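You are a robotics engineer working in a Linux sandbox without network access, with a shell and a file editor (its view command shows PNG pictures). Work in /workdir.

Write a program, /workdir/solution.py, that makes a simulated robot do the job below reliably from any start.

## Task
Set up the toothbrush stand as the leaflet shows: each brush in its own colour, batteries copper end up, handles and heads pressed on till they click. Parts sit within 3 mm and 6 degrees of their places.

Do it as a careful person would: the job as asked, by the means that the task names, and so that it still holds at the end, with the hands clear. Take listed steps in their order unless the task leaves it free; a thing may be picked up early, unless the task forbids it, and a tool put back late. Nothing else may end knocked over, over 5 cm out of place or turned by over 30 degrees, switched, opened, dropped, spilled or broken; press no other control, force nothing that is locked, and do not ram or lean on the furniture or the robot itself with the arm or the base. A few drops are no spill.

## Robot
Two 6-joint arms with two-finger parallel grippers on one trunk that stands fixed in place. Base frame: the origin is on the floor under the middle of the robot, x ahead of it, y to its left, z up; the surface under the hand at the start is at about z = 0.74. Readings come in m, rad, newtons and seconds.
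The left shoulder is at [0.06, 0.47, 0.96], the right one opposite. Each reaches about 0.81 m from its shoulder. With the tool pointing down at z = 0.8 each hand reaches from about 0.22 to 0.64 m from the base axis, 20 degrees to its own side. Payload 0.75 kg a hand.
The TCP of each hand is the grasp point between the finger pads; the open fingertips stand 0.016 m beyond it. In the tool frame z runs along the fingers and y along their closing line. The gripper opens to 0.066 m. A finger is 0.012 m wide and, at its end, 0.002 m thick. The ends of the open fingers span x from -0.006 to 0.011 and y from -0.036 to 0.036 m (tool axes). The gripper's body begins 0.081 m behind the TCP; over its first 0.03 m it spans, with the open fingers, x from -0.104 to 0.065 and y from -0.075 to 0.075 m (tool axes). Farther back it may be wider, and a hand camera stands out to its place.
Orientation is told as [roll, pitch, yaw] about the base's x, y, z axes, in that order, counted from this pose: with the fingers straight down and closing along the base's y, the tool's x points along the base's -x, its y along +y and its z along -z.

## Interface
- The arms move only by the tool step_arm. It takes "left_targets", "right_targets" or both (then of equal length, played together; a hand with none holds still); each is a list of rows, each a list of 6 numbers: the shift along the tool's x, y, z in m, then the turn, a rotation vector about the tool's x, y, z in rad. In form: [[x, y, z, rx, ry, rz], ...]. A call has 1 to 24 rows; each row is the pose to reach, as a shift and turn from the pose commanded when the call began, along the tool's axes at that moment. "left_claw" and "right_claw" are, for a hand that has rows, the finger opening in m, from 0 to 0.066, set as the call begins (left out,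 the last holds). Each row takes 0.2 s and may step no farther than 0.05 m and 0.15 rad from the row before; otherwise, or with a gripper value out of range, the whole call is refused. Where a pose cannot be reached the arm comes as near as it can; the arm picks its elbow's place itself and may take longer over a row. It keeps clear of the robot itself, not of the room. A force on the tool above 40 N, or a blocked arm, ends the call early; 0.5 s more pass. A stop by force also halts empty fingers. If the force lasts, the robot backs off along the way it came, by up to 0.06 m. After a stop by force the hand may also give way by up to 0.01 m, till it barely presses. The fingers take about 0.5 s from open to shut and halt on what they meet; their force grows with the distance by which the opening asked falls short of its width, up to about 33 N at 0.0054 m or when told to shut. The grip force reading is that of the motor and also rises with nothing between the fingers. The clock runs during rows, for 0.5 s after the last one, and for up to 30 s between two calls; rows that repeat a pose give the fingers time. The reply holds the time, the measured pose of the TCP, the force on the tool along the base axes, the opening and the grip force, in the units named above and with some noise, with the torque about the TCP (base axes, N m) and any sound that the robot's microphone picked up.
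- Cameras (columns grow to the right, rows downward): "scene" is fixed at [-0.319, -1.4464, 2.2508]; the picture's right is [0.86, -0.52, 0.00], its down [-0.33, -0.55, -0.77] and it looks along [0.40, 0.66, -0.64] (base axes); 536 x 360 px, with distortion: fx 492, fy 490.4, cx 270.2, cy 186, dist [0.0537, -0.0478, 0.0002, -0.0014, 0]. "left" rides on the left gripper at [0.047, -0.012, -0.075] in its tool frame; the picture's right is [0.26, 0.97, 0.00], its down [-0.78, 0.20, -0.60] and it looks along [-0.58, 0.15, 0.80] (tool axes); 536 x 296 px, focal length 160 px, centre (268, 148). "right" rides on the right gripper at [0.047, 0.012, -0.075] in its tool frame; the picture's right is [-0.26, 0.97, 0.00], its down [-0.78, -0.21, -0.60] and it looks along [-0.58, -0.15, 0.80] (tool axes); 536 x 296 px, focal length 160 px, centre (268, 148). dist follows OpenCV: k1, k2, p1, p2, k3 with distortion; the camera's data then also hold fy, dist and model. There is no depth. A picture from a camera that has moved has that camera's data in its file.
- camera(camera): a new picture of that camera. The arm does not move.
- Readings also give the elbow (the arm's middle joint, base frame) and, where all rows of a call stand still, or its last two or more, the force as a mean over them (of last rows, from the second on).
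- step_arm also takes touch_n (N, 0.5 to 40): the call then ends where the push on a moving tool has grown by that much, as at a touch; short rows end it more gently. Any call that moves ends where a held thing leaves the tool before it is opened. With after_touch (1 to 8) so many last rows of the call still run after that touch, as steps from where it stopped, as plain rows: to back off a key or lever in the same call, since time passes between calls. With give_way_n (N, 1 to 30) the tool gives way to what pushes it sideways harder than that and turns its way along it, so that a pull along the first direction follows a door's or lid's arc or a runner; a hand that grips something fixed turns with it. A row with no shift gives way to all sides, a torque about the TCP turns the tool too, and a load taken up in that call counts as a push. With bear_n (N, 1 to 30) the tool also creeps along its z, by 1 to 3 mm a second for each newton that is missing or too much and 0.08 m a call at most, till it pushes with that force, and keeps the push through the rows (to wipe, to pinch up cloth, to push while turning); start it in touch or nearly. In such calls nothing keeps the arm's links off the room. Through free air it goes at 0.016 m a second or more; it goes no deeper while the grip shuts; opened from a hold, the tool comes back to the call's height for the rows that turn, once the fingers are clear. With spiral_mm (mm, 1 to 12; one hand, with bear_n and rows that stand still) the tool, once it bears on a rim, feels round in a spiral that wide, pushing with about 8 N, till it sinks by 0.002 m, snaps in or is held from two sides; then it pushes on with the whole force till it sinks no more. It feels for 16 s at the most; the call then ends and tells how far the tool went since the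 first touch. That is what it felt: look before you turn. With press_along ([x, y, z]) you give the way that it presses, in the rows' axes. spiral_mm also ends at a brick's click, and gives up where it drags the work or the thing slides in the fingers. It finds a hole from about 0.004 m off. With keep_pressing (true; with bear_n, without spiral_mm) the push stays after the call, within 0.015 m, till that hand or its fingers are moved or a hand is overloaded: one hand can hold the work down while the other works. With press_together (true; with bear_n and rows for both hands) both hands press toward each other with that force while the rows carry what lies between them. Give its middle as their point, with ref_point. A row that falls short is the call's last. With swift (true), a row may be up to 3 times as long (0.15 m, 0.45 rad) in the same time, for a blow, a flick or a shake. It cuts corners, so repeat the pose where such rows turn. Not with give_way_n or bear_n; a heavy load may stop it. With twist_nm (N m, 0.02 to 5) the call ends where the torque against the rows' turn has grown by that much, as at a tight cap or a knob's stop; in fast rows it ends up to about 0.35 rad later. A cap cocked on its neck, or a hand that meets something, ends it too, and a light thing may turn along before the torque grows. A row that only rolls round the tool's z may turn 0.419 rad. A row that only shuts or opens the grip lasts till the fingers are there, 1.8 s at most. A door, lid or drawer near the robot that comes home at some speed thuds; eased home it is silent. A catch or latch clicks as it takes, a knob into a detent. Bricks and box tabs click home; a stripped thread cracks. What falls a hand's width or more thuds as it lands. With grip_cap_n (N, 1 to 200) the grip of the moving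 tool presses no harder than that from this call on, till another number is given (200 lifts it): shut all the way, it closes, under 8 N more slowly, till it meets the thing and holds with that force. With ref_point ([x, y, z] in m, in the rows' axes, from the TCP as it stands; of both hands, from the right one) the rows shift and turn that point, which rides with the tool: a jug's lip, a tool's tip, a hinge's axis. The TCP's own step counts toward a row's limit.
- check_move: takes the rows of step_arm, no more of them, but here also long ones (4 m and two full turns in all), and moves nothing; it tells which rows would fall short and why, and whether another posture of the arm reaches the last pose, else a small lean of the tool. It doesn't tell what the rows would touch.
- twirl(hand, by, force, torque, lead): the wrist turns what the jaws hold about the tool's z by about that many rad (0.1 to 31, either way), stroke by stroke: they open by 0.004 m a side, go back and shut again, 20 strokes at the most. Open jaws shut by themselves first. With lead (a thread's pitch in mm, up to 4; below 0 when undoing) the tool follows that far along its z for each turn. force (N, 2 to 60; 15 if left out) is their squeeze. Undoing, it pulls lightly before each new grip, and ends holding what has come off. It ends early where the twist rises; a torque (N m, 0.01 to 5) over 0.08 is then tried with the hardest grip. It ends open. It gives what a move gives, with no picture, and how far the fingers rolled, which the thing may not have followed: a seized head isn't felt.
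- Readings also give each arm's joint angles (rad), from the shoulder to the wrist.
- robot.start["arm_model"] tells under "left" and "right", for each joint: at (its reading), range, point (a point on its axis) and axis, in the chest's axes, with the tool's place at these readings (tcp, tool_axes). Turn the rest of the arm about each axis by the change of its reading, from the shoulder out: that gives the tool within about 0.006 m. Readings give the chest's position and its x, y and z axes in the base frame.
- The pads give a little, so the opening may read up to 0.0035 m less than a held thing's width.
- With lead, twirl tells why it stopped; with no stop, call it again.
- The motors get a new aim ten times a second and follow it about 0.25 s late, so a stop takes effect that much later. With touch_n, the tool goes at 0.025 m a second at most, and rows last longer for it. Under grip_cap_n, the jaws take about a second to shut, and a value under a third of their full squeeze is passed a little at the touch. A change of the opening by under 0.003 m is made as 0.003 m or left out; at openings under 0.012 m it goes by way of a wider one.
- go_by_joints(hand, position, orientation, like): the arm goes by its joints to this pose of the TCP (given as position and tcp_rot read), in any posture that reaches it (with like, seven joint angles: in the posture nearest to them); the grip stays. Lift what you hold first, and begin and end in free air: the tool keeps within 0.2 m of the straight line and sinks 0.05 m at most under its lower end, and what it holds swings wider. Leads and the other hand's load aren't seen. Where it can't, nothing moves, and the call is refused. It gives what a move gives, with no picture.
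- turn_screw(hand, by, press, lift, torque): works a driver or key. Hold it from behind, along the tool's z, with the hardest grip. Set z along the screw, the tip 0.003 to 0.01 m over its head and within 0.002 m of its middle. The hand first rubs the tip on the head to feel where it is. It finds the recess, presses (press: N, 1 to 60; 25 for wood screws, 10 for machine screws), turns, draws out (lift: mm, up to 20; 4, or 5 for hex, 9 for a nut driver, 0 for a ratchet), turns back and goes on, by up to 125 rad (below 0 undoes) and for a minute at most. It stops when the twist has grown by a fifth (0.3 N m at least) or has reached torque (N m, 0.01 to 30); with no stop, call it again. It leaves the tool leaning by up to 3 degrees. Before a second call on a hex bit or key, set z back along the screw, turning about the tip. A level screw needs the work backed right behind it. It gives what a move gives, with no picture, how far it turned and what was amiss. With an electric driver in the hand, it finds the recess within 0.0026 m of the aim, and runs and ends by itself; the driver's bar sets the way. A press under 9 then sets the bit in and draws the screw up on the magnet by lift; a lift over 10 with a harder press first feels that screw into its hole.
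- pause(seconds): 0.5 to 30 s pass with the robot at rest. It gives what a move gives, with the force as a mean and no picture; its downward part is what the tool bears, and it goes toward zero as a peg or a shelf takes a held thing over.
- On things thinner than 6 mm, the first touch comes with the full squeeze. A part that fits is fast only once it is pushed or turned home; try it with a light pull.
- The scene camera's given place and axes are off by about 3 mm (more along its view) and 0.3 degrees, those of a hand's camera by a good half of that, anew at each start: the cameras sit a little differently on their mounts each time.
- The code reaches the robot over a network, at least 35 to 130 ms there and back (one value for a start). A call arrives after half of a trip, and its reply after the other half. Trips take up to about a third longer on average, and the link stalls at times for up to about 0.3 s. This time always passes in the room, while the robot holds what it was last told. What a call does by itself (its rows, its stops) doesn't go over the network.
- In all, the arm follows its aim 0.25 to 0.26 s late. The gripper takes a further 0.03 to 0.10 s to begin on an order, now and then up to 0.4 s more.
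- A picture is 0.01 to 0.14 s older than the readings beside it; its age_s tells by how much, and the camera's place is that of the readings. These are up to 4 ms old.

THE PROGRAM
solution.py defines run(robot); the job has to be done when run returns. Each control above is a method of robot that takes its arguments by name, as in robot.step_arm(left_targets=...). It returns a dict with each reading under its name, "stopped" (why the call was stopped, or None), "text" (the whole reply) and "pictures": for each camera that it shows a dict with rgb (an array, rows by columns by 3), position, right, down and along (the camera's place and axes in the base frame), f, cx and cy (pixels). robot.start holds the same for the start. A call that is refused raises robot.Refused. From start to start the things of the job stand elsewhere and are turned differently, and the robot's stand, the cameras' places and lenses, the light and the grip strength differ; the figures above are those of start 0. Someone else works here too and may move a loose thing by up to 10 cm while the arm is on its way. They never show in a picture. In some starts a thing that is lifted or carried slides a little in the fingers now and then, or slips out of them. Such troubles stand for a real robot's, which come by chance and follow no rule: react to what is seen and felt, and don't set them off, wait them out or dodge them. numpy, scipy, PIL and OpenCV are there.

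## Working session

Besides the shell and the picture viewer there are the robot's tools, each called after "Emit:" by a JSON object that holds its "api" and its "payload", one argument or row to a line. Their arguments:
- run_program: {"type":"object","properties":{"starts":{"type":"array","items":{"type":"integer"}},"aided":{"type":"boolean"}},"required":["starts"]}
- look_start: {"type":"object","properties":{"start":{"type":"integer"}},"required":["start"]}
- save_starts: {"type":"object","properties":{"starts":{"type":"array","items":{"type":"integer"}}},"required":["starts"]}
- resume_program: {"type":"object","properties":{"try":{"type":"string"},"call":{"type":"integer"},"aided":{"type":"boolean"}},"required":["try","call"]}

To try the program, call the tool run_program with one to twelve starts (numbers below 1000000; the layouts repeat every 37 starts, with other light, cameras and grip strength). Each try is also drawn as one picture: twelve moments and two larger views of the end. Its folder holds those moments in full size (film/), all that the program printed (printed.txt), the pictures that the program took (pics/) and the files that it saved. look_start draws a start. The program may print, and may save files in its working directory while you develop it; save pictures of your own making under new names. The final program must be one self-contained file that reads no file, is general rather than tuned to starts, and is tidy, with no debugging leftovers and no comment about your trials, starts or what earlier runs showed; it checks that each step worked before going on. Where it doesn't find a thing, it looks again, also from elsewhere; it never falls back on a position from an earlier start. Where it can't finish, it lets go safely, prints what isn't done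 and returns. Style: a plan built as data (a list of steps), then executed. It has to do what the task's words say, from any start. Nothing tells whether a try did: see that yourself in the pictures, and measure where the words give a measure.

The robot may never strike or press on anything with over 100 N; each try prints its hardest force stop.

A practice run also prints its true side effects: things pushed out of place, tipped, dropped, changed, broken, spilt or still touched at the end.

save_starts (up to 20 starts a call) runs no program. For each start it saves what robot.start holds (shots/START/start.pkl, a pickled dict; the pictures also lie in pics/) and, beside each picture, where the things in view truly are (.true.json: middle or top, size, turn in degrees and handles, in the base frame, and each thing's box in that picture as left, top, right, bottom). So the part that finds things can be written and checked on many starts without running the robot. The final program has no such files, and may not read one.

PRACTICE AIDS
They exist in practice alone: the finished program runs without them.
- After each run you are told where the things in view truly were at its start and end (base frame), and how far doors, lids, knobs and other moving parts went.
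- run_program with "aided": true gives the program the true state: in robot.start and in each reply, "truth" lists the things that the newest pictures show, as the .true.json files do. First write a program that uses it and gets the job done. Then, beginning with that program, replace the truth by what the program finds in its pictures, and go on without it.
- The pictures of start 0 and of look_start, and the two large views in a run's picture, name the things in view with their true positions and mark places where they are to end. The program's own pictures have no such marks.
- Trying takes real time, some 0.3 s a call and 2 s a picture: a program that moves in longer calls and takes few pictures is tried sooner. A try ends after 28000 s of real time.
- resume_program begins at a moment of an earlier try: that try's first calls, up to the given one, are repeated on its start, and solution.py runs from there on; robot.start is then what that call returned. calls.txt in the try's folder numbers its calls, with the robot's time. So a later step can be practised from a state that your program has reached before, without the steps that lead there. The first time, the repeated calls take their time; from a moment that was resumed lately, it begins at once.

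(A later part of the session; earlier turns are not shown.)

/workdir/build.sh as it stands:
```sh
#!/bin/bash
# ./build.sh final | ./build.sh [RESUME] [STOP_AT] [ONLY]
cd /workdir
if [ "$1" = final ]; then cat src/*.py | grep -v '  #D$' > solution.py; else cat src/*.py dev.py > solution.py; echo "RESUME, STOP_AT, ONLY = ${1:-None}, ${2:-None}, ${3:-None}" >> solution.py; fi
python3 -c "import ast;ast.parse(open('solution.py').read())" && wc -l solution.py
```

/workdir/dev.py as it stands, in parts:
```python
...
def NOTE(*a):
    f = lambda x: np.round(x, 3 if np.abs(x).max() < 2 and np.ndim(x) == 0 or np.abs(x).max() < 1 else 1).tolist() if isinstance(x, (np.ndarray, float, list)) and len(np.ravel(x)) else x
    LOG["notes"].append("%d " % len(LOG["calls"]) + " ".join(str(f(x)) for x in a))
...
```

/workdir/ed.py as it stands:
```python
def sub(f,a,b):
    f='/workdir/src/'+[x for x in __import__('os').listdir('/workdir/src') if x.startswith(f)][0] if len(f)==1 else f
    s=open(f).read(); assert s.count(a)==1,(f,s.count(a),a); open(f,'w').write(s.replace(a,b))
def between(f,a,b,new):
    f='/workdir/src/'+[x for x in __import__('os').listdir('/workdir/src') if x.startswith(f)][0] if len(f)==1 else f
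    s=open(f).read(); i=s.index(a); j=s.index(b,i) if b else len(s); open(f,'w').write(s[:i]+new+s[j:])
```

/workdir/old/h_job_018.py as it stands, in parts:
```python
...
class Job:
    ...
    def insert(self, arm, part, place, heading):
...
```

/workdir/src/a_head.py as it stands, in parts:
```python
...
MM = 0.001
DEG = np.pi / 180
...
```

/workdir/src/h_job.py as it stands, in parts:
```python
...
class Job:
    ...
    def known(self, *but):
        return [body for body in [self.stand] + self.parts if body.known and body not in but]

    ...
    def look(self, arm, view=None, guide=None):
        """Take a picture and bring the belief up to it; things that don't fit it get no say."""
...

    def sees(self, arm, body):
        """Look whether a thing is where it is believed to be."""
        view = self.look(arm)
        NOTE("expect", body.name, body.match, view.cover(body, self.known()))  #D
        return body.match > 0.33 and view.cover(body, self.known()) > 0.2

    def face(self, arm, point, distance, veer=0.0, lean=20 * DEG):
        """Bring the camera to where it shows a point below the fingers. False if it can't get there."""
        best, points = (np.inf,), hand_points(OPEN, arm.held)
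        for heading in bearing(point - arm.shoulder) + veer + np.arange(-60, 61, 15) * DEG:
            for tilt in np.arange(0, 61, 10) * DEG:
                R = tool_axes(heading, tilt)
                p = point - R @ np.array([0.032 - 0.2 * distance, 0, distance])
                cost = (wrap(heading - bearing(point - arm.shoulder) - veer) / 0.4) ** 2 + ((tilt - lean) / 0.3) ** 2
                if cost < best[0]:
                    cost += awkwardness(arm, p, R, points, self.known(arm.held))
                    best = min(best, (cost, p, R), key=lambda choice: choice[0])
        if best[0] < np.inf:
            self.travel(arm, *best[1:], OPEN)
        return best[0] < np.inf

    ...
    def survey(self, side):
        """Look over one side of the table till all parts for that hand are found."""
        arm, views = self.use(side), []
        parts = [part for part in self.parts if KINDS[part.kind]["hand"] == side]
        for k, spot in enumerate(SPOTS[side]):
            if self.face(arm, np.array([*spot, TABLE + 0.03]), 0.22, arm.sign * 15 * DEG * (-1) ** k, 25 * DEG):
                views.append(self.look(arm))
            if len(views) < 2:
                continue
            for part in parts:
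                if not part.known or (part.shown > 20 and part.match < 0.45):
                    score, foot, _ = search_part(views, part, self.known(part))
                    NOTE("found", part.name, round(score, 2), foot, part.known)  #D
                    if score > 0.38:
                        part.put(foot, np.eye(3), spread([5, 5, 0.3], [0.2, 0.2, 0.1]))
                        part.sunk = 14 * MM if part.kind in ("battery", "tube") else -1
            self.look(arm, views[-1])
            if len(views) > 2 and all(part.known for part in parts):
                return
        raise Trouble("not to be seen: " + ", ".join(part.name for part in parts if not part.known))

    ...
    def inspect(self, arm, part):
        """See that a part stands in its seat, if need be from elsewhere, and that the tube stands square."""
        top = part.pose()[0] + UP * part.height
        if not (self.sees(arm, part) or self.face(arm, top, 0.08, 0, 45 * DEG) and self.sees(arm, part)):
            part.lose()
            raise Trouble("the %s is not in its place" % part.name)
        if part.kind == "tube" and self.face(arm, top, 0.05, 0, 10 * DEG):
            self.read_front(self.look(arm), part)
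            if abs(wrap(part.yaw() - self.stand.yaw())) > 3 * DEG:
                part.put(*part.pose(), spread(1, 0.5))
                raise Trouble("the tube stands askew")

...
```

```bash
cd /workdir; cat src/e_see.py src/f_find.py src/g_plan.py
```

```text
# ---------------------------------------------------------------- seeing

# hue, half width of the hue and least saturation
HUES = {"blue": (210, 25, 0.35), "pink": (338, 22, 0.24), "green": (125, 32, 0.22), "yellow": (52, 13, 0.35),
        "orange": (24, 13, 0.55), "purple": (268, 30, 0.2), "teal": (168, 20, 0.22), "copper": (32, 12, 0.3)}
WOOD = (38, 0.66)  # the table's hue and its greatest saturation
CHROMA = np.eye(3) - 0.98 / 3
FINGER = np.array([(x, y, z) for z, xs, ys in ((16, (-2, 9.5), (0, 2)), (-68, (-18, 35), (0, 24)))
                   for x in xs for y in ys]) * MM


def sample(image, uv):
    uv = uv.astype("f4")
    return cv2.remap(image, uv[..., 0], uv[..., 1], cv2.INTER_LINEAR, borderMode=cv2.BORDER_REPLICATE)


class View:
    """A picture from a hand camera."""

    def __init__(self, arm, picture):
        self.arm, self.picture, self.f = arm, picture, picture["f"]
        self.centre = np.array([picture["cx"], picture["cy"]]) - 0.5
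        self.size = np.array(picture["rgb"].shape[1::-1])
        self.balance()
        self.aim()
        p, R = arm.pose()
        self.fingers = np.zeros(self.size[::-1], np.uint8)
        for side in (1, -1):
            self.fill(self.fingers, p + (FINGER + [0, arm.gap / 2, 0]) * [1, side, 1] @ R.T, 1)

    def balance(self):
        self.rgb = (self.picture["rgb"] / 255 * self.arm.gain).astype("f4")
        self.hsv, self.maps = cv2.cvtColor(self.rgb, cv2.COLOR_RGB2HSV), {}

    def aim(self):
        self.p, self.R = self.arm.camera.pose()

    def project(self, points):
        d = (points - self.p) @ self.R
        return d[..., :2] / np.maximum(d[..., 2:], 1e-3) * self.f + self.centre

    def rays(self, uv):
        return np.c_[(uv - self.centre) / self.f, np.ones(len(uv))] @ self.R.T

    def inside(self, uv, border=3):
        return ((uv > border) & (uv < self.size - 1 - border)).all(-1)

    def fill(self, image, points, value):
        corners = (np.clip(self.project(points), -2e3, 2e3) * 16).astype("i4")
        cv2.fillConvexPoly(image, cv2.convexHull(corners), value, shift=4)

    def like(self, colour):
        """For each pixel, how much it is of that colour or look."""
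        if colour not in self.maps:
            hue, saturation, value = self.hsv.transpose(2, 0, 1)
            if colour in ("grey", "white"):
                like = ramp(0.3 - saturation, 0.1)
            elif colour == "speckle":
                rough = cv2.blur(abs(value - cv2.blur(value, (7, 7))), (7, 7)) / (cv2.blur(value, (7, 7)) + 0.1)
                like = self.like("grey") * ramp(rough - 0.04, 0.02) * ramp(value - 0.2, 0.1)
            elif colour == "edge":
                shade = np.log(self.rgb + 0.05)
                like = np.sqrt(np.hypot(cv2.Sobel(shade, -1, 1, 0), cv2.Sobel(shade, -1, 0, 1)).max(2))
            elif colour == "pale":
                like = self.rgb.min(2)
            elif colour == "black":
                like = ramp(0.25 - value, 0.08)
            else:
                middle, width, least = HUES[colour]
                like = ramp(width - abs((hue - middle + 180) % 360 - 180), 4)
                like = like * ramp(saturation - least, 0.1) * ramp(saturation * value - 0.06, 0.03)
                if colour in ("yellow", "orange"):
                    like *= ramp(abs(hue - WOOD[0]) / 4 + (saturation - WOOD[1]) / 0.2 - 1, 0.6)
            self.maps[colour] = like.astype("f4")
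        return self.maps[colour]

    def paint(self, bodies):
        """The pieces in view from far to near, and a picture of their numbers."""
        layers = [(0, None, Lathe("black", [(0, 0), (0, 1)]), None, None)]  # the fingers
        for body in bodies:
            p, R = body.pose()
            for piece in body.pieces:
                offset = p + R @ piece.middle - self.p
                if piece.colour == "grey":
                    layers.append((9, body, piece, p, R))
                elif offset @ self.R[:, 2] > 0.03 and self.inside(self.project(offset + self.p), -80):
                    between = body.parent is self.arm and piece.hulls[..., 1].max() < self.arm.gap / 2 + 4 * MM
                    layers.append((norm(offset) - between, body, piece, p, R))
        layers = [layer[1:] for layer in sorted(layers, key=lambda layer: -layer[0])]
        numbers = np.full(self.size[::-1], -1, np.int16)
        for k, (body, piece, p, R) in enumerate(layers):
            if body is None:
                numbers[self.fingers > 0] = k
                continue
            for hull in p + piece.hulls @ R.T:
                if ((hull - self.p) @ self.R[:, 2]).max() > 0.01:
                    self.fill(numbers, hull, k)
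        return layers, numbers, np.array([piece.colour for _, piece, _, _ in layers] + [""])

    def outlines(self, bodies):
        """The visible outline of each piece: points on its body, their pixels and their normals there."""
        layers, numbers, colours = self.paint(bodies)
        for k, (body, piece, p, R) in enumerate(layers):
            if body is None or piece.colour == "plain":
                continue
            step = (4 if piece.colour == "grey" else 1.5) * norm(p + R @ piece.middle - self.p) / self.f
            points, normals = piece.outline((self.p - p) @ R, step)
            uv, normals = self.project(p + points @ R.T), unit((normals @ R.T @ self.R)[:, :2])
            keep = self.inside(uv, 4) & (points[:, 2] > (5.1 * MM if piece.colour == "grey" else body.sunk))
            points, uv, normals = points[keep], uv[keep], normals[keep]
            outer, inner = (numbers[tuple(np.rint(uv + t * normals).astype(int).T[::-1])] for t in (2.5, -1))
            keep = (outer < k) & (colours[outer] != piece.colour) & ((inner <= k) | (colours[inner] == piece.colour))
            if keep.sum() > 2:
                yield body, piece, points[keep], uv[keep], normals[keep]

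    def cover(self, body, bodies):
        """How much of a body's place in the picture has the body's colours."""
        layers, numbers, colours = self.paint(bodies)
        likes = [self.like(colours[k])[numbers == k] for k, layer in enumerate(layers)
                 if layer[0] is body and colours[k] != "plain"]
        return float(np.concatenate(likes + [np.zeros(10)]).mean())

    def edges(self, colour, uv, normals, reach):
        """How far out along each normal the colour ends, and whether it does so clearly."""
        t, rows = np.arange(-reach - 4, reach + 4.01, 0.5), np.arange(len(uv))
        across = uv[:, None] + t[:, None] * normals[:, None]
        total, j = np.cumsum(sample(self.like(colour), across), 1), np.arange(8, len(t) - 8)
        drop = (total[:, j - 1] - total[:, j - 6] - total[:, j + 5] + total[:, j]) / 5
        k = j[np.argmax(drop - 0.15 * abs(t[j]) / reach, 1)]
        clear = drop[rows, k - 8] > 0.3
        if reach > 3:
            return t[k], clear
        rgb = sample(self.rgb, across)
        change = (rgb[rows, k - 4] - rgb[rows, k + 4]) @ (np.eye(3) if colour == "black" else CHROMA)
        slope = cv2.GaussianBlur(-np.gradient(np.einsum("ntc,nc->nt", rgb, unit(change)), axis=1), (5, 1), 1.0)
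        k = k - 3 + np.argmax(slope[rows[:, None], k[:, None] + np.arange(-3, 4)], 1)
        a, b, c = (slope[rows, k + i] for i in (-1, 0, 1))
        finer = 0.5 * (a - c) / np.minimum(a - 2 * b + c, -1e-9)
        return t[k] + 0.5 * finer, clear & (abs(finer) <= 0.6) & (b > 0.008)

    def marks(self, bodies, ignore, reach):
        """For each body and piece: outline points, where the picture has them, normals, and which are clear."""
        marks = {}
        for body, piece, points, uv, normals in self.outlines(bodies):
            if body not in ignore:
                out, clear = self.edges(piece.colour, uv, normals, reach)
                marks.setdefault(body, []).append((piece, points, uv + out[:, None] * normals, normals, clear))
        return marks

    def fit(self, bodies, ignore=(), guide=None):
        """Update the belief so that the bodies' outlines lie on the picture's edges; rate each body.

        A guide, made of rough marks, brings the outlines near first.
        """
        belief = self.arm.belief
        self.aim()
        prior, moved = np.linalg.inv(belief.cov), np.zeros(len(belief.cov))
        for reach in (200, 7, 7, 4, 2, 2) if guide else (7, 4, 2, 2):
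            marks = guide if reach == 200 else self.marks(bodies, ignore, reach)
            camera = self.arm.camera.twist()
            twists = {body: body.twist() - camera for body in marks}
            for scale in (0.6 * reach, 0.35 * reach):
                H, g = prior.copy(), -prior @ moved
                for body, twist in twists.items():
                    h, b = self.evidence(body, marks[body], scale)
                    H += twist.T @ h @ twist
                    g += twist.T @ b
                step = np.linalg.solve(H, g)
                belief.shift(step)
                moved += step
                self.aim()
        belief.cov = np.linalg.inv(H)
        belief.cov = (belief.cov + belief.cov.T) / 2
        for body in bodies:
            if body not in marks and body not in ignore:
                body.match, body.shown = 0.0, 0

    def evidence(self, body, marks, scale):
        """What a body's edges tell about its twist relative to the camera."""
        (p, R), H, g, hits = body.pose(), np.zeros((6, 6)), np.zeros(6), []
        for piece, points, uv, normals, clear in marks:
            points = p + points @ R.T
            d = (points - self.p) @ self.R
            miss = ((uv - self.project(points)) * normals).sum(1)
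            G = np.c_[normals, -(normals * d[:, :2]).sum(1) / d[:, 2]] * self.f / d[:, 2:] @ self.R.T
            # Two more unknowns: the piece looks swollen, and its glossy flanks fade into the background.
            pixel = d[:, 2].mean() / self.f
            flank = (1 - (unit(self.project(points + R[:, 2] * MM) - self.project(points)) * normals).sum(1) ** 2) ** 4
            J = np.c_[G, np.cross(points, G), np.ones(len(G)), flank]
            weight = clear / (1 + (miss / scale) ** 2) ** 2 * 2.0 / (1 + len(G) / 60)
            h, b = J.T @ (J * weight[:, None]), J.T @ (weight * miss)
            k = h[:6, 6:] @ np.linalg.inv(h[6:, 6:] + np.diag([0.25 ** -2, (0.5 * MM / pixel) ** -2]))
            H += h[:6, :6] - k @ h[6:, :6]
            g += b[:6] - k @ b[6:]
            hits += zip(clear / (1 + (miss / (1.2 + 0.6 * MM / pixel * flank)) ** 4), 1.4 - flank)
        hits, weights = np.transpose(hits)
        body.match, body.shown = hits @ weights / weights.sum(), len(hits)
        return H, g


# ---------------------------------------------------------------- finding

GRID = np.stack(np.meshgrid(np.linspace(0.17, 0.9, 244), np.linspace(-0.62, 0.7, 440), 0), -1).reshape(-1, 3)


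def seen_share(view, image, points):
    """An image's value at points of the room, and which of them the view shows."""
    uv = view.project(points).reshape(len(points), -1, 2)
    shown = view.inside(uv, 0) & (sample(view.fingers, uv) == 0)
    return sample(image, uv) * shown, shown


def search_stand(view):
    """The stand's likeliest pose in one view, as (score, place, axes)."""
    soft = {c: cv2.GaussianBlur(cv2.morphologyEx(view.like(c), cv2.MORPH_CLOSE, np.ones((13, 13))), (0, 0), 3)
            for c in RINGS}
    rings = {c: np.array([*at, 26]) * MM for c, at in RINGS.items()}
    slab = np.array([(x, y, 17) for x in (-60, 5, 55) for y in (-125, -65, 0, 65, 125)]) * MM
    best = (0, None, None)
    for anchor in "pink", "green":
        spots = GRID + UP * (TABLE + 26 * MM)
        values = seen_share(view, soft[anchor], spots.reshape(-1, 440, 3))[0].ravel()
        spots = spots[np.argsort(-values)[:1500]]
        for yaw in np.arange(-75, 76, 3) * DEG:
            for scale in 0.88, 1, 1.12:
                axes = spin(yaw) * [scale, scale, 1]
                origin = (spots - axes @ rings[anchor])[:, None]
                colours = sum(seen_share(view, soft[c], origin + axes @ rings[c])[0][:, 0] for c in RINGS) / 4
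                speckle, shown = seen_share(view, view.like("speckle"), origin + slab @ axes.T)
                score = colours * speckle.sum(1) / (shown.sum(1) + 2)
                if score.max() > best[0]:
                    best = (score.max(), origin[score.argmax(), 0], spin(yaw))
    return best


def stand_guide(view, stand, p, R):
    """Rough marks that lead the stand's outline to a pose found in this view."""
    points = np.repeat([piece.middle for piece in stand.pieces[1:]], 2, axis=0)
    normals = np.tile(np.eye(2), (4, 1))
    return {stand: [(stand.pieces[0], points, view.project(p + points @ R.T), normals, np.ones(8, bool))]}


def likeness(view, maps, body, feet, axes):
    """How well a view fits the body with its foot and axis so, and how much of it would show."""
    sight = feet + axes * body.height / 2 - view.p
    margin = 2.5 * np.linalg.norm(sight, axis=1, keepdims=True) / view.f + 1 * MM
    sight = unit(sight)
    side = unit(np.cross(axes, sight))
    along, steep = np.cross(sight, side), abs((axes * sight).sum(1, keepdims=True))
    score, count, whole = 0, 0, 0
    pieces = [piece for piece in body.pieces if piece.colour not in ("plain", "white")]
    for k, piece in enumerate(pieces):
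        low, high = piece.hulls[..., 2].min(), piece.hulls[..., 2].max()
        levels = np.linspace(low + 2 * MM, high - 2 * MM, 2 + int((high - low) / 0.012))
        radii = piece.radius(levels)
        inner = [feet + axes * z + side * r * u for z, r in zip(levels, radii) for u in (-0.55, 0, 0.55)]
        outer = [feet + axes * z + side * (r + margin) * u for z, r in zip(levels, radii) for u in (-1, 1)]
        ends = [(feet + axes * z + along * u * (r * steep + margin), feet + axes * z + along * u * (r * steep - margin))
                for z, r, u in ((low, radii[0], -1), (high, radii[-1], 1))]
        ends = ends[:1] * (k == 0) + ends[1:] * (k == len(pieces) - 1)
        inner, outer = inner + [end[1] for end in ends] * 2, outer + [end[0] for end in ends] * 2
        (a, shown), (b, clear) = (seen_share(view, maps[piece.colour], np.stack(x, 1)) for x in (inner, outer))
        score = score + (a.sum(1) - b.sum(1) * shown.sum(1) / np.maximum(clear.sum(1), 1) * 1.2)
        count, whole = count + shown.sum(1), whole + len(inner)
    return score / whole, count / whole


def search_part(views, part, others, lying=False):
    """A part's likeliest pose in some views, apart from the other things, as (score, foot, axis)."""
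    main = max(part.pieces, key=lambda piece: np.ptp(piece.hulls[..., 2]) * (piece.colour in HUES))
    middles = GRID + UP * (TABLE + TRAY + (part.radius - 4 * MM if lying else main.middle[2]))
    maps, votes = [], 0
    for view in views:
        _, numbers, colours = view.paint(others)
        maps.append({piece.colour: view.like(piece.colour)
                     * (1 - cv2.dilate((colours[numbers] == piece.colour).astype("f4"), np.ones((3, 3))))
                     for piece in part.pieces if piece.colour != "plain"})
        votes = votes + seen_share(view, maps[-1][main.colour], middles.reshape(-1, 440, 3))[0].ravel()
    middles = middles[np.argsort(-votes)[:min(2500, np.count_nonzero(votes > 0.3) + 1)]]
    best = (0, None, None)
    for axis in [spin(a)[:, 0] for a in np.arange(0, 360, 10) * DEG] if lying else [UP]:
        feet, axes = middles - axis * main.middle[2], np.tile(axis, (len(middles), 1))
        scores, shown = np.sum([likeness(v, m, part, feet, axes) for v, m in zip(views, maps)], 0)
        scores = scores / (np.maximum(shown, 1) + 0.3)
        if scores.max() > best[0]:
            best = (scores.max(), feet[scores.argmax()], axis)
    return best


def correlation(values, pattern):
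    return unit(values - values.mean(1, keepdims=True)) @ unit(pattern - pattern.mean())


def search_front(view, part):
    """The turn about its axis that brings a part's front to where a view has it, as (score, turn)."""
    (p, R), (points, normals, patterns), best = part.pose(), front_of(part.kind), (0, 0)
    shifts = np.mgrid[-1.5:2:1.5, 0:1, -2.5:3:0.5].reshape(3, -1, 1).transpose(1, 2, 0) * MM @ R.T
    for angle in np.arange(-75, 76) * DEG:
        axes, shown = R @ spin(angle), np.ones(len(points), bool)
        if normals is not None:
            shown = (unit(((view.p - p) @ axes - points) * FLAT) * normals).sum(1) > 0.68
        if shown.mean() > 0.35:
            uv = view.project(p + points[shown] @ axes.T + (shifts if normals is None else shifts[11:22]))
            scores = np.mean([correlation(rankdata(sample(view.like(cue), uv), axis=1), pattern[shown])
                              for cue, pattern in patterns.items()], 0)
            best = max(best, (scores.max() - 0.1 * abs(angle), angle))
    return best


class Imprint:
    """How a held part looked. It rides with the camera, so any change there is a slip in the fingers."""

    def __init__(self, view, part):
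        layers, numbers, _ = view.paint([part])
        own = np.isin(numbers, [k for k, layer in enumerate(layers) if layer[0] is part]).astype("u1")
        uv = np.argwhere(cv2.dilate(own, np.ones((5, 5))))[:, ::-1]
        uv, (foot, axes) = uv[::len(uv) // 2500 + 1], part.pose()
        eye, rays = (view.p - foot) @ axes, view.rays(uv) @ axes
        a, b = (rays[:, :2] ** 2).sum(1), -rays[:, :2] @ eye[:2]
        to_wall = (b - np.sqrt(np.maximum(b * b - a * (eye[:2] @ eye[:2] - part.radius ** 2), 0))) / a
        points = eye + rays * np.maximum(to_wall, (part.height - eye[2]) / rays[:, 2])[:, None]
        free = points[:, 2] > part.sunk
        self.points, self.values = points[free], sample(view.like("edge"), uv[None, free])[0]
        self.p, self.R, self.slipped = part.p, part.R, np.zeros(2)

    def follow(self, view, part):
        """Slide the part along its axis and swing it between the pads till it is as a new view has it."""
        (p, R), relief, slides, best = view.arm.pose(), view.like("edge"), np.arange(-8, 20, 0.5), (-np.inf,)
        for swing in range(-30, 31):
            T = R @ turn([0, swing * DEG, 0])
            feet = p + R @ PAD + (self.p - PAD - np.outer(slides * MM, self.R[:, 2])) @ T.T
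            values = sample(relief, view.project(feet[:, None] + self.points @ (T @ self.R).T))
            scores = correlation(values, self.values)
            scores -= 0.1 * (np.tanh(abs(slides) / 4) + np.tanh(abs(swing) / 4))
            k = scores.argmax()
            best = max(best, (scores[k], (slides[k], swing), feet[k], T @ self.R), key=lambda story: story[0])
        NOTE("slip", best[0], *best[1])  #D
        if norm(best[1] - self.slipped) > 0.9:
            self.slipped = np.array(best[1])
            slide, swing = 0.4 + 0.15 * abs(self.slipped)
            part.put(*best[2:], spread([0.5, 0.2, slide], [0.3, swing, 0.3]), view.arm, PAD)
        part.loosen(0.3)


# ---------------------------------------------------------------- room to move

PLATFORM = np.array([0.185, 0.81])  # the front and the top of the plate that the arms stand on


def box_points(xs, ys, zs):
    spans = [np.linspace(a, b, int((b - a) / 14) + 2) for a, b in (xs, ys, zs)]
    return np.stack(np.meshgrid(*spans), -1).reshape(-1, 3) * MM


BLADE = np.array([FINGER[i] + (FINGER[i + 4] - FINGER[i]) * t for i in range(4) for t in np.linspace(0, 1, 12)])
PALM = np.vstack([box_points((-35, 35), (-78, 78), (-94, -81)), box_points((45, 68), (-28, 28), (-105, -72)),
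                  box_points((-115, -40), (-22, 22), (-113, -100)), box_points((-40, 40), (-40, 40), (-230, -217)),
                  box_points((-40, 40), (-40, 40), (-160, -147))])


def hand_points(gap, load=None):
    """Points on the hand, and on what it holds, in tool axes."""
    blade = BLADE + [0, gap / 2, 0]
    points = [PALM, blade, blade * [1, -1, 1]]
    if load:
        a, z = np.meshgrid(np.arange(8) * np.pi / 4, np.linspace(0, load.height, 6))
        points.append(load.p + np.c_[load.radius * np.cos(a.ravel()), load.radius * np.sin(a.ravel()), z.ravel()] @ load.R.T)
    return np.vstack(points)


def clearance(points, bodies):
    """The least distance from points to the robot's platform or to any of the bodies."""
    least = (points[:, ::2] - PLATFORM).max(1).min()
    for body in bodies:
        p, R = body.pose()
        local = (points - p) @ R
        if body.kind == "stand":
            gaps = (abs(local) - np.array([68, 135, 31]) * MM).max(1)
        else:
            radius = {"tube": 21 * MM, "head": 11 * MM}.get(body.kind, body.radius)
            gaps = np.maximum(np.hypot(local[:, 0], local[:, 1]) - radius, abs(local[:, 2] - body.height / 2) - body.height / 2)
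        least = min(least, gaps.min())
    return least


def awkwardness(arm, p, R, points=None, bodies=()):
    """A cost for a pose: stretched arm, straight or rolled wrist, little room. Infinite if it can't be had."""
    stretch = norm(p - 0.2 * R[:, 2] - arm.shoulder)
    room = 0.02 if points is None or stretch > 0.59 else clearance(p + points @ R.T, bodies)
    q = arm.joints_for(p, R) if stretch < 0.59 and room > 2 * MM else None
    if q is None or q[4] < 0.2:
        return np.inf
    excess = [(stretch - 0.53) / 0.025, (0.75 - q[4]) / 0.2, (abs(q[3]) - 0.9) / 0.4, (abs(q[5]) - 2.2) / 0.3,
              (0.02 - room) / 0.006]
    return float(np.sum(np.maximum(excess, 0) ** 2) + 0.1 * q[3] ** 2 + 0.1 * q[5] ** 2)


def holding(point, heading, lean):
    """The TCP pose that has the pads at a point."""
    R = tool_axes(heading, lean)
    return point - R @ PAD, R


def route(arm, p, R, bodies):
    """A joint path up, across and down to a pose: as low as leaves room, so that little can fall far."""
    (p0, R0), goal = arm.pose(), arm.joints_for(p, R)
    if goal is None:
        raise Trouble("a pose is out of the %s arm's reach" % arm.side)
    points = hand_points(OPEN if arm.held is None else arm.gap, arm.held)
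    best = (-np.inf, None)
    for height in np.arange(min(p0[2], p[2]), 1.12, 0.015):
        try:
            up = arm.line(p0 + UP * (height - p0[2]), R0, 0.025) if height > p0[2] + 0.004 else [arm.q]
            down = arm.line(p + UP * (height - p[2]), R, 0.02, goal)[::-1] if height > p[2] + 0.004 else []
        except Trouble:
            break
        down = down + [goal]
        n = int(max(abs(down[0] - up[-1]) / [0.06, 0.06, 0.06, 0.13, 0.13, 0.13])) + 2
        across = up[-1] + np.outer((1 - np.cos(np.linspace(0, np.pi, n + 3)[1:])) / 2, down[0] - up[-1])
        rooms = []
        for q in np.linspace(up[-1], down[0], 2 * n):
            p1, R1, _ = arm.true(q)
            world = p1 + points @ R1.T
            wanted = min(0.025, 0.008 + 0.3 * min(norm((p1 - p0) * FLAT), norm((p1 - p) * FLAT)))
            rooms.append(min(clearance(world, bodies), world[:, 2].min() - TABLE - TRAY) - wanted)
        if min(rooms) > best[0]:
            best = (min(rooms), up + list(across) + down[1:])
        if best[0] >= 0:
            break
    if best[0] < -0.012:
        raise Trouble("the %s arm finds no clear way" % arm.side)
    return best[1]


def slid(p, yaw, ring, end):
    """The stand's place and turn after a ring, free to turn in the fingers, is led to a point."""
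    point = p + spin(yaw) @ ring
    step = (end - point) / 20
    for _ in range(20):
        lever = spin(yaw) @ ring * FLAT
        yaw += np.cross(lever, step)[2] / (0.095 ** 2 + lever @ lever)
    return end - spin(yaw) @ ring, yaw
```

```bash
cd /workdir; cat dev.py j.py n.sh rq.py rp.py ed.py; ls runs | tail -30
```

```text
import pickle, traceback, time
LOG = dict(calls=[], snaps=[], notes=[], pics=0)
def NOTE(*a):
    f = lambda x: np.round(x, 3 if np.abs(x).max() < 2 and np.ndim(x) == 0 or np.abs(x).max() < 1 else 1).tolist() if isinstance(x, (np.ndarray, float, list)) and len(np.ravel(x)) else x
    LOG["notes"].append("%d " % len(LOG["calls"]) + " ".join(str(f(x)) for x in a))
def _state(job):
    al = [job.stand] + job.parts + [a.camera for a in job.arms.values()]
    par = lambda b: None if b.parent is None else b.parent.side if isinstance(b.parent, Arm) else al.index(b.parent)
    return dict(sunk={i: getattr(b, "sunk", -1) for i, b in enumerate(al)}, bodies=[(b.p, b.R, par(b), b.known, b.match, b.shown) for b in al], arms={s: (a.q, a.errors, a.gap, a.gain) for s, a in job.arms.items()})
def SNAP(job, view):
    LOG["snaps"].append(dict(call=len(LOG["calls"]), pic=view.picture["n"], side=view.arm.side, before=_state(job), cov=job.belief.cov.astype("f4") if KEEP_COV else None))
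def SEEN(job, view):
    LOG["snaps"][-1]["after"] = _state(job)
    bad = ["%s %.2f/%d" % (b.name, b.match, b.shown) for b in job.known() if b.shown > 20 and b.match < 0.45]
    if bad: NOTE("   snap", len(LOG["snaps"]) - 1, "poor:", "; ".join(bad))
KEEP_COV = True
class Spy:
    def __init__(s, robot): s.r = robot; s.start = robot.start; s.Refused = robot.Refused
    def __getattr__(s, name):
        def call(**k):
            r = getattr(s.r, name)(**k)
            if name == "camera":
                LOG["pics"] += 1; r["pictures"][k["camera"]]["n"] = LOG["pics"]
            LOG["calls"].append((name, {a: b for a, b in k.items() if "targets" not in a}, {a: b for a, b in r.items() if a not in ("pictures", "text")}))
            if r.get("stopped"): NOTE("STOP", r["stopped"])
            t = r.get("text", "")
            if "heard" in r: NOTE("HEARD", r["heard"])
            for w in ("short by",):
                if w in t: NOTE("TEXT", t[max(0, t.find(w) - 60):t.find(w) + 80].replace("\n", " ")); break
            return r
        return call
_send = Arm.send
def _logged_send(self, commands, claw=None, **o):
    q0 = self.q; c0 = self.command; t = _send(self, commands, claw, **o)
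    LOG.setdefault("sends", []).append((len(LOG["calls"]), self.side, q0, c0, self.command, self.q, self.friction.copy(), self.reply[self.side + "_contact_force"], self.reply[self.side + "_torque"], commands[max(-len(commands), -3)]))
    return t
Arm.send = _logged_send
import io, os, glob, types
class _P(pickle.Pickler):
    def persistent_id(s, o):
        if isinstance(o, Spy): return "robot"
        if isinstance(o, type) and globals().get(o.__name__) is o and o.__module__ == Body.__module__: return o.__name__
class _U(pickle.Unpickler):
    def persistent_load(s, n): return s.robot if n == "robot" else globals()[n]
def CHECKPOINT(job, *step):
    NOTE("==", *step); f = io.BytesIO(); _P(f).dump(job); LOG.setdefault("points", {})[len(LOG["calls"])] = (step, f.getvalue())
    if step == STOP_AT: raise Stop()
    LOG["step"] = step
RESUMED = None
class Stop(Exception): pass
_run = run
def run(robot):
    global RESUMED, PLAN
    t = time.time(); spy = Spy(robot); LOG["start"] = dict(robot.start)
    if RESUME:
        old = pickle.load(open(sorted(glob.glob("/workdir/runs/%s*" % RESUME[0]))[-1] + "/log.pkl", "rb"))
        step, blob = old["points"][RESUME[1]]; u = _U(io.BytesIO(blob)); u.robot = spy; RESUMED = u.load()
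        for b in [RESUMED.stand] + RESUMED.parts: b.pieces = pieces_of(b.kind, b.colour); b.__dict__.setdefault("sunk", 0.011 if b.kind in ("battery", "tube") or b.parent else -1)
        PLAN = PLAN[PLAN.index(step):]; spy.start = LOG["start"] = old["start"]; LOG["calls"] = [("old", {}, {})] * RESUME[1]
        if ONLY: PLAN = ONLY
    try:
        _run(spy)
    except Stop:
        pass
    except Exception:
        NOTE(traceback.format_exc()[-900:]); print(traceback.format_exc()[-200:])
    if "truth" in LOG["start"]:
        LOG["end"] = robot.camera(camera="scene")["truth"]; LOG["pics"] += 1
    NOTE("real", time.time() - t, "cpu", time.process_time())
    pickle.dump(LOG, open("log.pkl", "wb")); open("notes.txt", "w").write("\n".join(LOG["notes"]) + "\n")
"summary of runs: j.py RUN"
import pickle,glob,sys,numpy as np,re,collections
Z=dict(timer=798.5,tube=818.5,beaker=796.5,cup=777.5,battery=785,handle=842,head=913)
def local(lists):
    out={}; stray=[]
    for n,T in enumerate(lists):
        S=[t for t in T if 'stand' in t['name']]
        if not S: continue
        S=S[0]; a=np.radians(S['yaw']+90); R=np.array([[np.cos(a),np.sin(a)],[-np.sin(a),np.cos(a)]])
        for t in T:
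            k=t['name'].split()[-1]
            if k not in Z: continue
            p=R@(np.array(t['centre'][:2])-S['centre'][:2])*1e3
            G={'timer':[(32,90)],'tube':[(32,5)],'beaker':[(30,-88)]}.get(k,[(-38-2*(k=='head'),y) for y in (97.5,32.5,-32.5,-97.5)])
            d,i=min((np.hypot(*(p-g)),i) for i,g in enumerate(G)); dz=t['centre'][2]*1e3-Z[k]
            if d>20:
                if n==0 and t['tilt']>5: stray.append('%s LYING %s'%(k,t['centre']))
                continue
            dy=(t['yaw']-S['yaw']+180)%360-180 if k in('tube','handle','head') else 0
            out.setdefault((k,i),(d,dy,dz,t['tilt'],n))
    bad=['%s%d:%.1f/%+d/z%+.0f/t%d(age%d)'%(*k,*v) for k,v in out.items() if v[0]>2.4 or abs(v[1])>3 or abs(v[2])>1.6 or v[3]>2]
    return '%d/19 max %.1fmm yaw'%(len(out),max([v[0] for v in out.values()]+[0]))+' '+','.join('%+d'%out[k][1] for k in sorted(out) if k[0] in('tube','handle','head'))+' '+' '.join(bad+stray)
for d in sorted(glob.glob('/workdir/runs/%s*'%sys.argv[1])):
    try: L=pickle.load(open(d+'/log.pkl','rb'))
    except Exception as e: print(d,e); continue
    N=L['notes']; print(d.split('/')[-1],*L.get('step'),N[-1].split()[0],'| NOT DONE' if 'Not done' in open(d+'/printed.txt').read() else '|',local([L['end']]+[c[2].get('truth',[]) for c in L['calls'][::-1]]) if 'end' in L else '')
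    pk=[];cur=None
    for n in N:
        w=n.split()+['','']
        if w[1]=='==': cur=[w[3][:3] if w[2]=='fit' else w[2],0]; pk.append(cur)
        if w[1] in('hover','stroke'): cur[1]+=1
    print('   tries',' '.join('%s%d'%tuple(x) for x in pk if x[1]>1),'| slips',' '.join('%s,%s@%s'%(*n.split()[-2:],n.split()[0]) for n in dict((tuple(n.split()[-2:]),n) for n in N[::-1] if n.split()[1:2]==['slip'] and np.hypot(*map(float,n.split()[-2:]))>1.9).values())[:200],
      '| fronts',' '.join('%.2f,%d@%s'%(*map(float,n.split()[-2:]),n.split()[0]) for n in N if n.split()[1:2]==['front'] and (abs(float(n.split()[-1]))>4.5 or float(n.split()[-2])<.5))[:200])
    for n in N:
        if re.search('STOP|TEXT|HEARD (?!snap)|TROUBLE|Error',n): print('   ',n[:120])
#!/bin/bash
# n.sh RUN from to [grep -v pattern]
d=$(ls -d /workdir/runs/${1/./}* | tail -1); awk -v a=${2:-0} -v b=${3:-99999} '($1>=a && $1<=b) || $1 !~ /^[0-9]+$/' $d/notes.txt | cut -c1-150 | grep -Ev "${4:-zzzz}"
"rq.py BATCH mode s:k ... refit and draw"
from rp import *
ims=[];Rs={}
for a in sys.argv[3:]:
    s,k=a.split(':'); R=Rs.setdefault(s,None) or Replay('%s_start%s'%(sys.argv[1],s)); Rs[s]=R
    if k[0]=='c': k=[i for i,sn in enumerate(R.L['snaps']) if sn['call']<=int(k[1:])][-1]
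    v=R.load(int(k),'before' if 'F' in sys.argv[2] else 'after')
    if 'F' in sys.argv[2]: v.fit(R.job.known())
    im=draw(v,R.job.known(),*{'w':(1.25,None),'m':(2,(100,70,436,296)),'z':(4,(188,130,348,296))}[sys.argv[2][0]]); cv2.putText(im,'%s c%d'%(a,R.L['snaps'][int(k)]['call']),(3,14),0,.5,(0,255,255)); ims.append(im)
mont(ims,3 if len(ims)>4 or len(ims)==3 else 2)
"replay tools: python3 rp.py RUN k1 k2 ... draws snapshots"
import pickle,types,glob,time,sys,os
for f in sorted(glob.glob('/workdir/src/*.py')): exec(''.join(l for l in open(f) if not l.endswith('  #D\n')))
from mont import mont
from PIL import Image
def rundir(r): return sorted(glob.glob('/workdir/runs/%s'%r) or glob.glob('/workdir/runs/%s*'%r))[-1] if r!='.' else sorted(glob.glob('/workdir/runs/*'))[-1]
class Replay:
    def __init__(s,r):
        s.dir=rundir(r); s.L=pickle.load(open(s.dir+'/log.pkl','rb')); s.job=Job(types.SimpleNamespace(start=s.L['start']))
        s.pics=[f for f in sorted(glob.glob(s.dir+'/pics/*.png'),key=lambda f:int(os.path.basename(f).split('_')[0])) if not os.path.basename(f).startswith('000')]
    def load(s,k,when='after'):
        sn=s.L['snaps'][k]; job=s.job; st=sn.get(when,sn['before']); al=[job.stand]+job.parts+[a.camera for a in job.arms.values()]
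        for a in job.arms.values(): a.q,a.errors,a.gap,a.gain=st['arms'][a.side]; a.held=None
        for b,(p,R,par,kn,m,sh) in zip(al,st['bodies']):
            b.p,b.R,b.known,b.match,b.shown=p,R,kn,m,sh; b.parent=None if par is None else job.arms[par] if isinstance(par,str) else al[par]
            if isinstance(par,str) and b.kind!='camera': job.arms[par].held=b
        for i,x in st.get('sunk',{}).items(): al[i].sunk=x
        if sn['cov'] is not None: job.belief.cov=sn['cov'].astype(float)+1e-12*np.eye(len(sn['cov']))
        pic=dict(s.L['start']['pictures'][sn['side']]); pic['rgb']=np.array(Image.open(s.pics[sn['pic']-1-s.L['pics']]).convert('RGB'))
        return View(job.arms[sn['side']],pic)
def draw(v,bodies,k=2,crop=None):
    im=cv2.resize(v.picture['rgb'][...,::-1],None,fx=k,fy=k,interpolation=cv2.INTER_CUBIC); v.aim()
    for b,pc,X,uv,n in v.outlines(bodies):
        out,clear=v.edges(pc.colour,uv,n,2)
        for q,o,c in zip(uv,out,clear): cv2.circle(im,tuple(np.rint((q+.5)*k-.5).astype(int)),0 if k<4 else 1,(255,255,255) if k<4 else (255,255,0) if c and abs(o)<1.3 else (0,0,255) if c else (255,0,255),-1)
    im=im[::-1,::-1]
    if crop: im=im[int(crop[1]*k):int(crop[3]*k),int(crop[0]*k):int(crop[2]*k)]
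    return im.copy()
if __name__=='__main__':
    R=Replay(sys.argv[1]); mode=sys.argv[2]; ims=[]
    for k in sys.argv[3:]:
        if k[0]=='c': k=[i for i,sn in enumerate(R.L['snaps']) if sn['call']<=int(k[1:])][-1]
        v=R.load(int(k)); im=draw(v,R.job.known(),*{'w':(1.25,None),'m':(2,(100,70,436,296)),'z':(4,(188,130,348,296))}[mode]); cv2.putText(im,'%s c%d'%(k,R.L['snaps'][int(k)]['call']),(3,14),0,.5,(0,255,255)); ims.append(im)
    mont(ims,3 if len(ims)>4 or len(ims)==3 else 2)
def sub(f,a,b):
    f='/workdir/src/'+[x for x in __import__('os').listdir('/workdir/src') if x.startswith(f)][0] if len(f)==1 else f
    s=open(f).read(); assert s.count(a)==1,(f,s.count(a),a); open(f,'w').write(s.replace(a,b))
def between(f,a,b,new):
    f='/workdir/src/'+[x for x in __import__('os').listdir('/workdir/src') if x.startswith(f)][0] if len(f)==1 else f
    s=open(f).read(); i=s.index(a); j=s.index(b,i) if b else len(s); open(f,'w').write(s[:i]+new+s[j:])
018_start1
018_start2
018_start3
018_start4
018_start5
018_start6
019_start0
020_start1
020_start10
020_start11
020_start12
020_start3
020_start4
020_start6
020_start7
021_start14
021_start15
021_start16
022_start14
022_start15
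022_start16
022_start17
022_start18
022_start19
022_start21
022_start22
022_start23
022_start24
022_start25
022_start26
```

```bash
cd /workdir; cat > /tmp/e.py <<'EOF'
import sys; sys.path.insert(0,'/workdir')
from ed import *
between('h','    def sees(self, arm, body):','    def face(','''    def sees(self, arm, body, enough=1.0):
        """Look whether a thing is where it is believed to be: by its outline, or by enough of its colours."""
        cover = self.look(arm).cover(body, self.known())
        NOTE("expect", body.name, body.match, cover)  #D
        return cover > (0.2 if body.match > 0.33 else enough)

''')
sub('h','''        if not (self.sees(arm, part) or self.face(arm, top, 0.08, 0, 45 * DEG) and self.sees(arm, part)):''','''        if not (self.sees(arm, part, 0.6) or self.face(arm, top, 0.08, 0, 45 * DEG) and self.sees(arm, part, 0.6)):''')
sub('h','if score > 0.38:\n            part.R','if score > 0.32:\n            part.R')
sub('f','''    shifts = np.mgrid[-1.5:2:1.5, 0:1, -2.5:3:0.5].reshape(3, -1, 1).transpose(1, 2, 0) * MM @ R.T
''','''    depths = (-1.5, 0, 1.5) if normals is None else (0,)
    shifts = np.array([[(x, 0, z)] for x in depths for z in np.arange(-2.5, 3, 0.5)]) * MM @ R.T
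''')
sub('f','(shifts if normals is None else shifts[11:22])','shifts')
EOF
python3 /tmp/e.py; ./build.sh; grep -h "expect battery" runs/022*/notes.txt | awk '{print $4,$5}' | sort -n | awk 'NR<=14' | tr '\n' ';'
```

```text
1543 solution.py
0.0 0.727;0.039 0.772;0.055 0.691;0.059 0.692;0.071 0.721;0.085 0.711;0.2 0.775;0.212 0.76;0.219 0.781;0.22 0.79;0.236 0.773;0.253 0.748;0.259 0.76;0.273 0.764;
```

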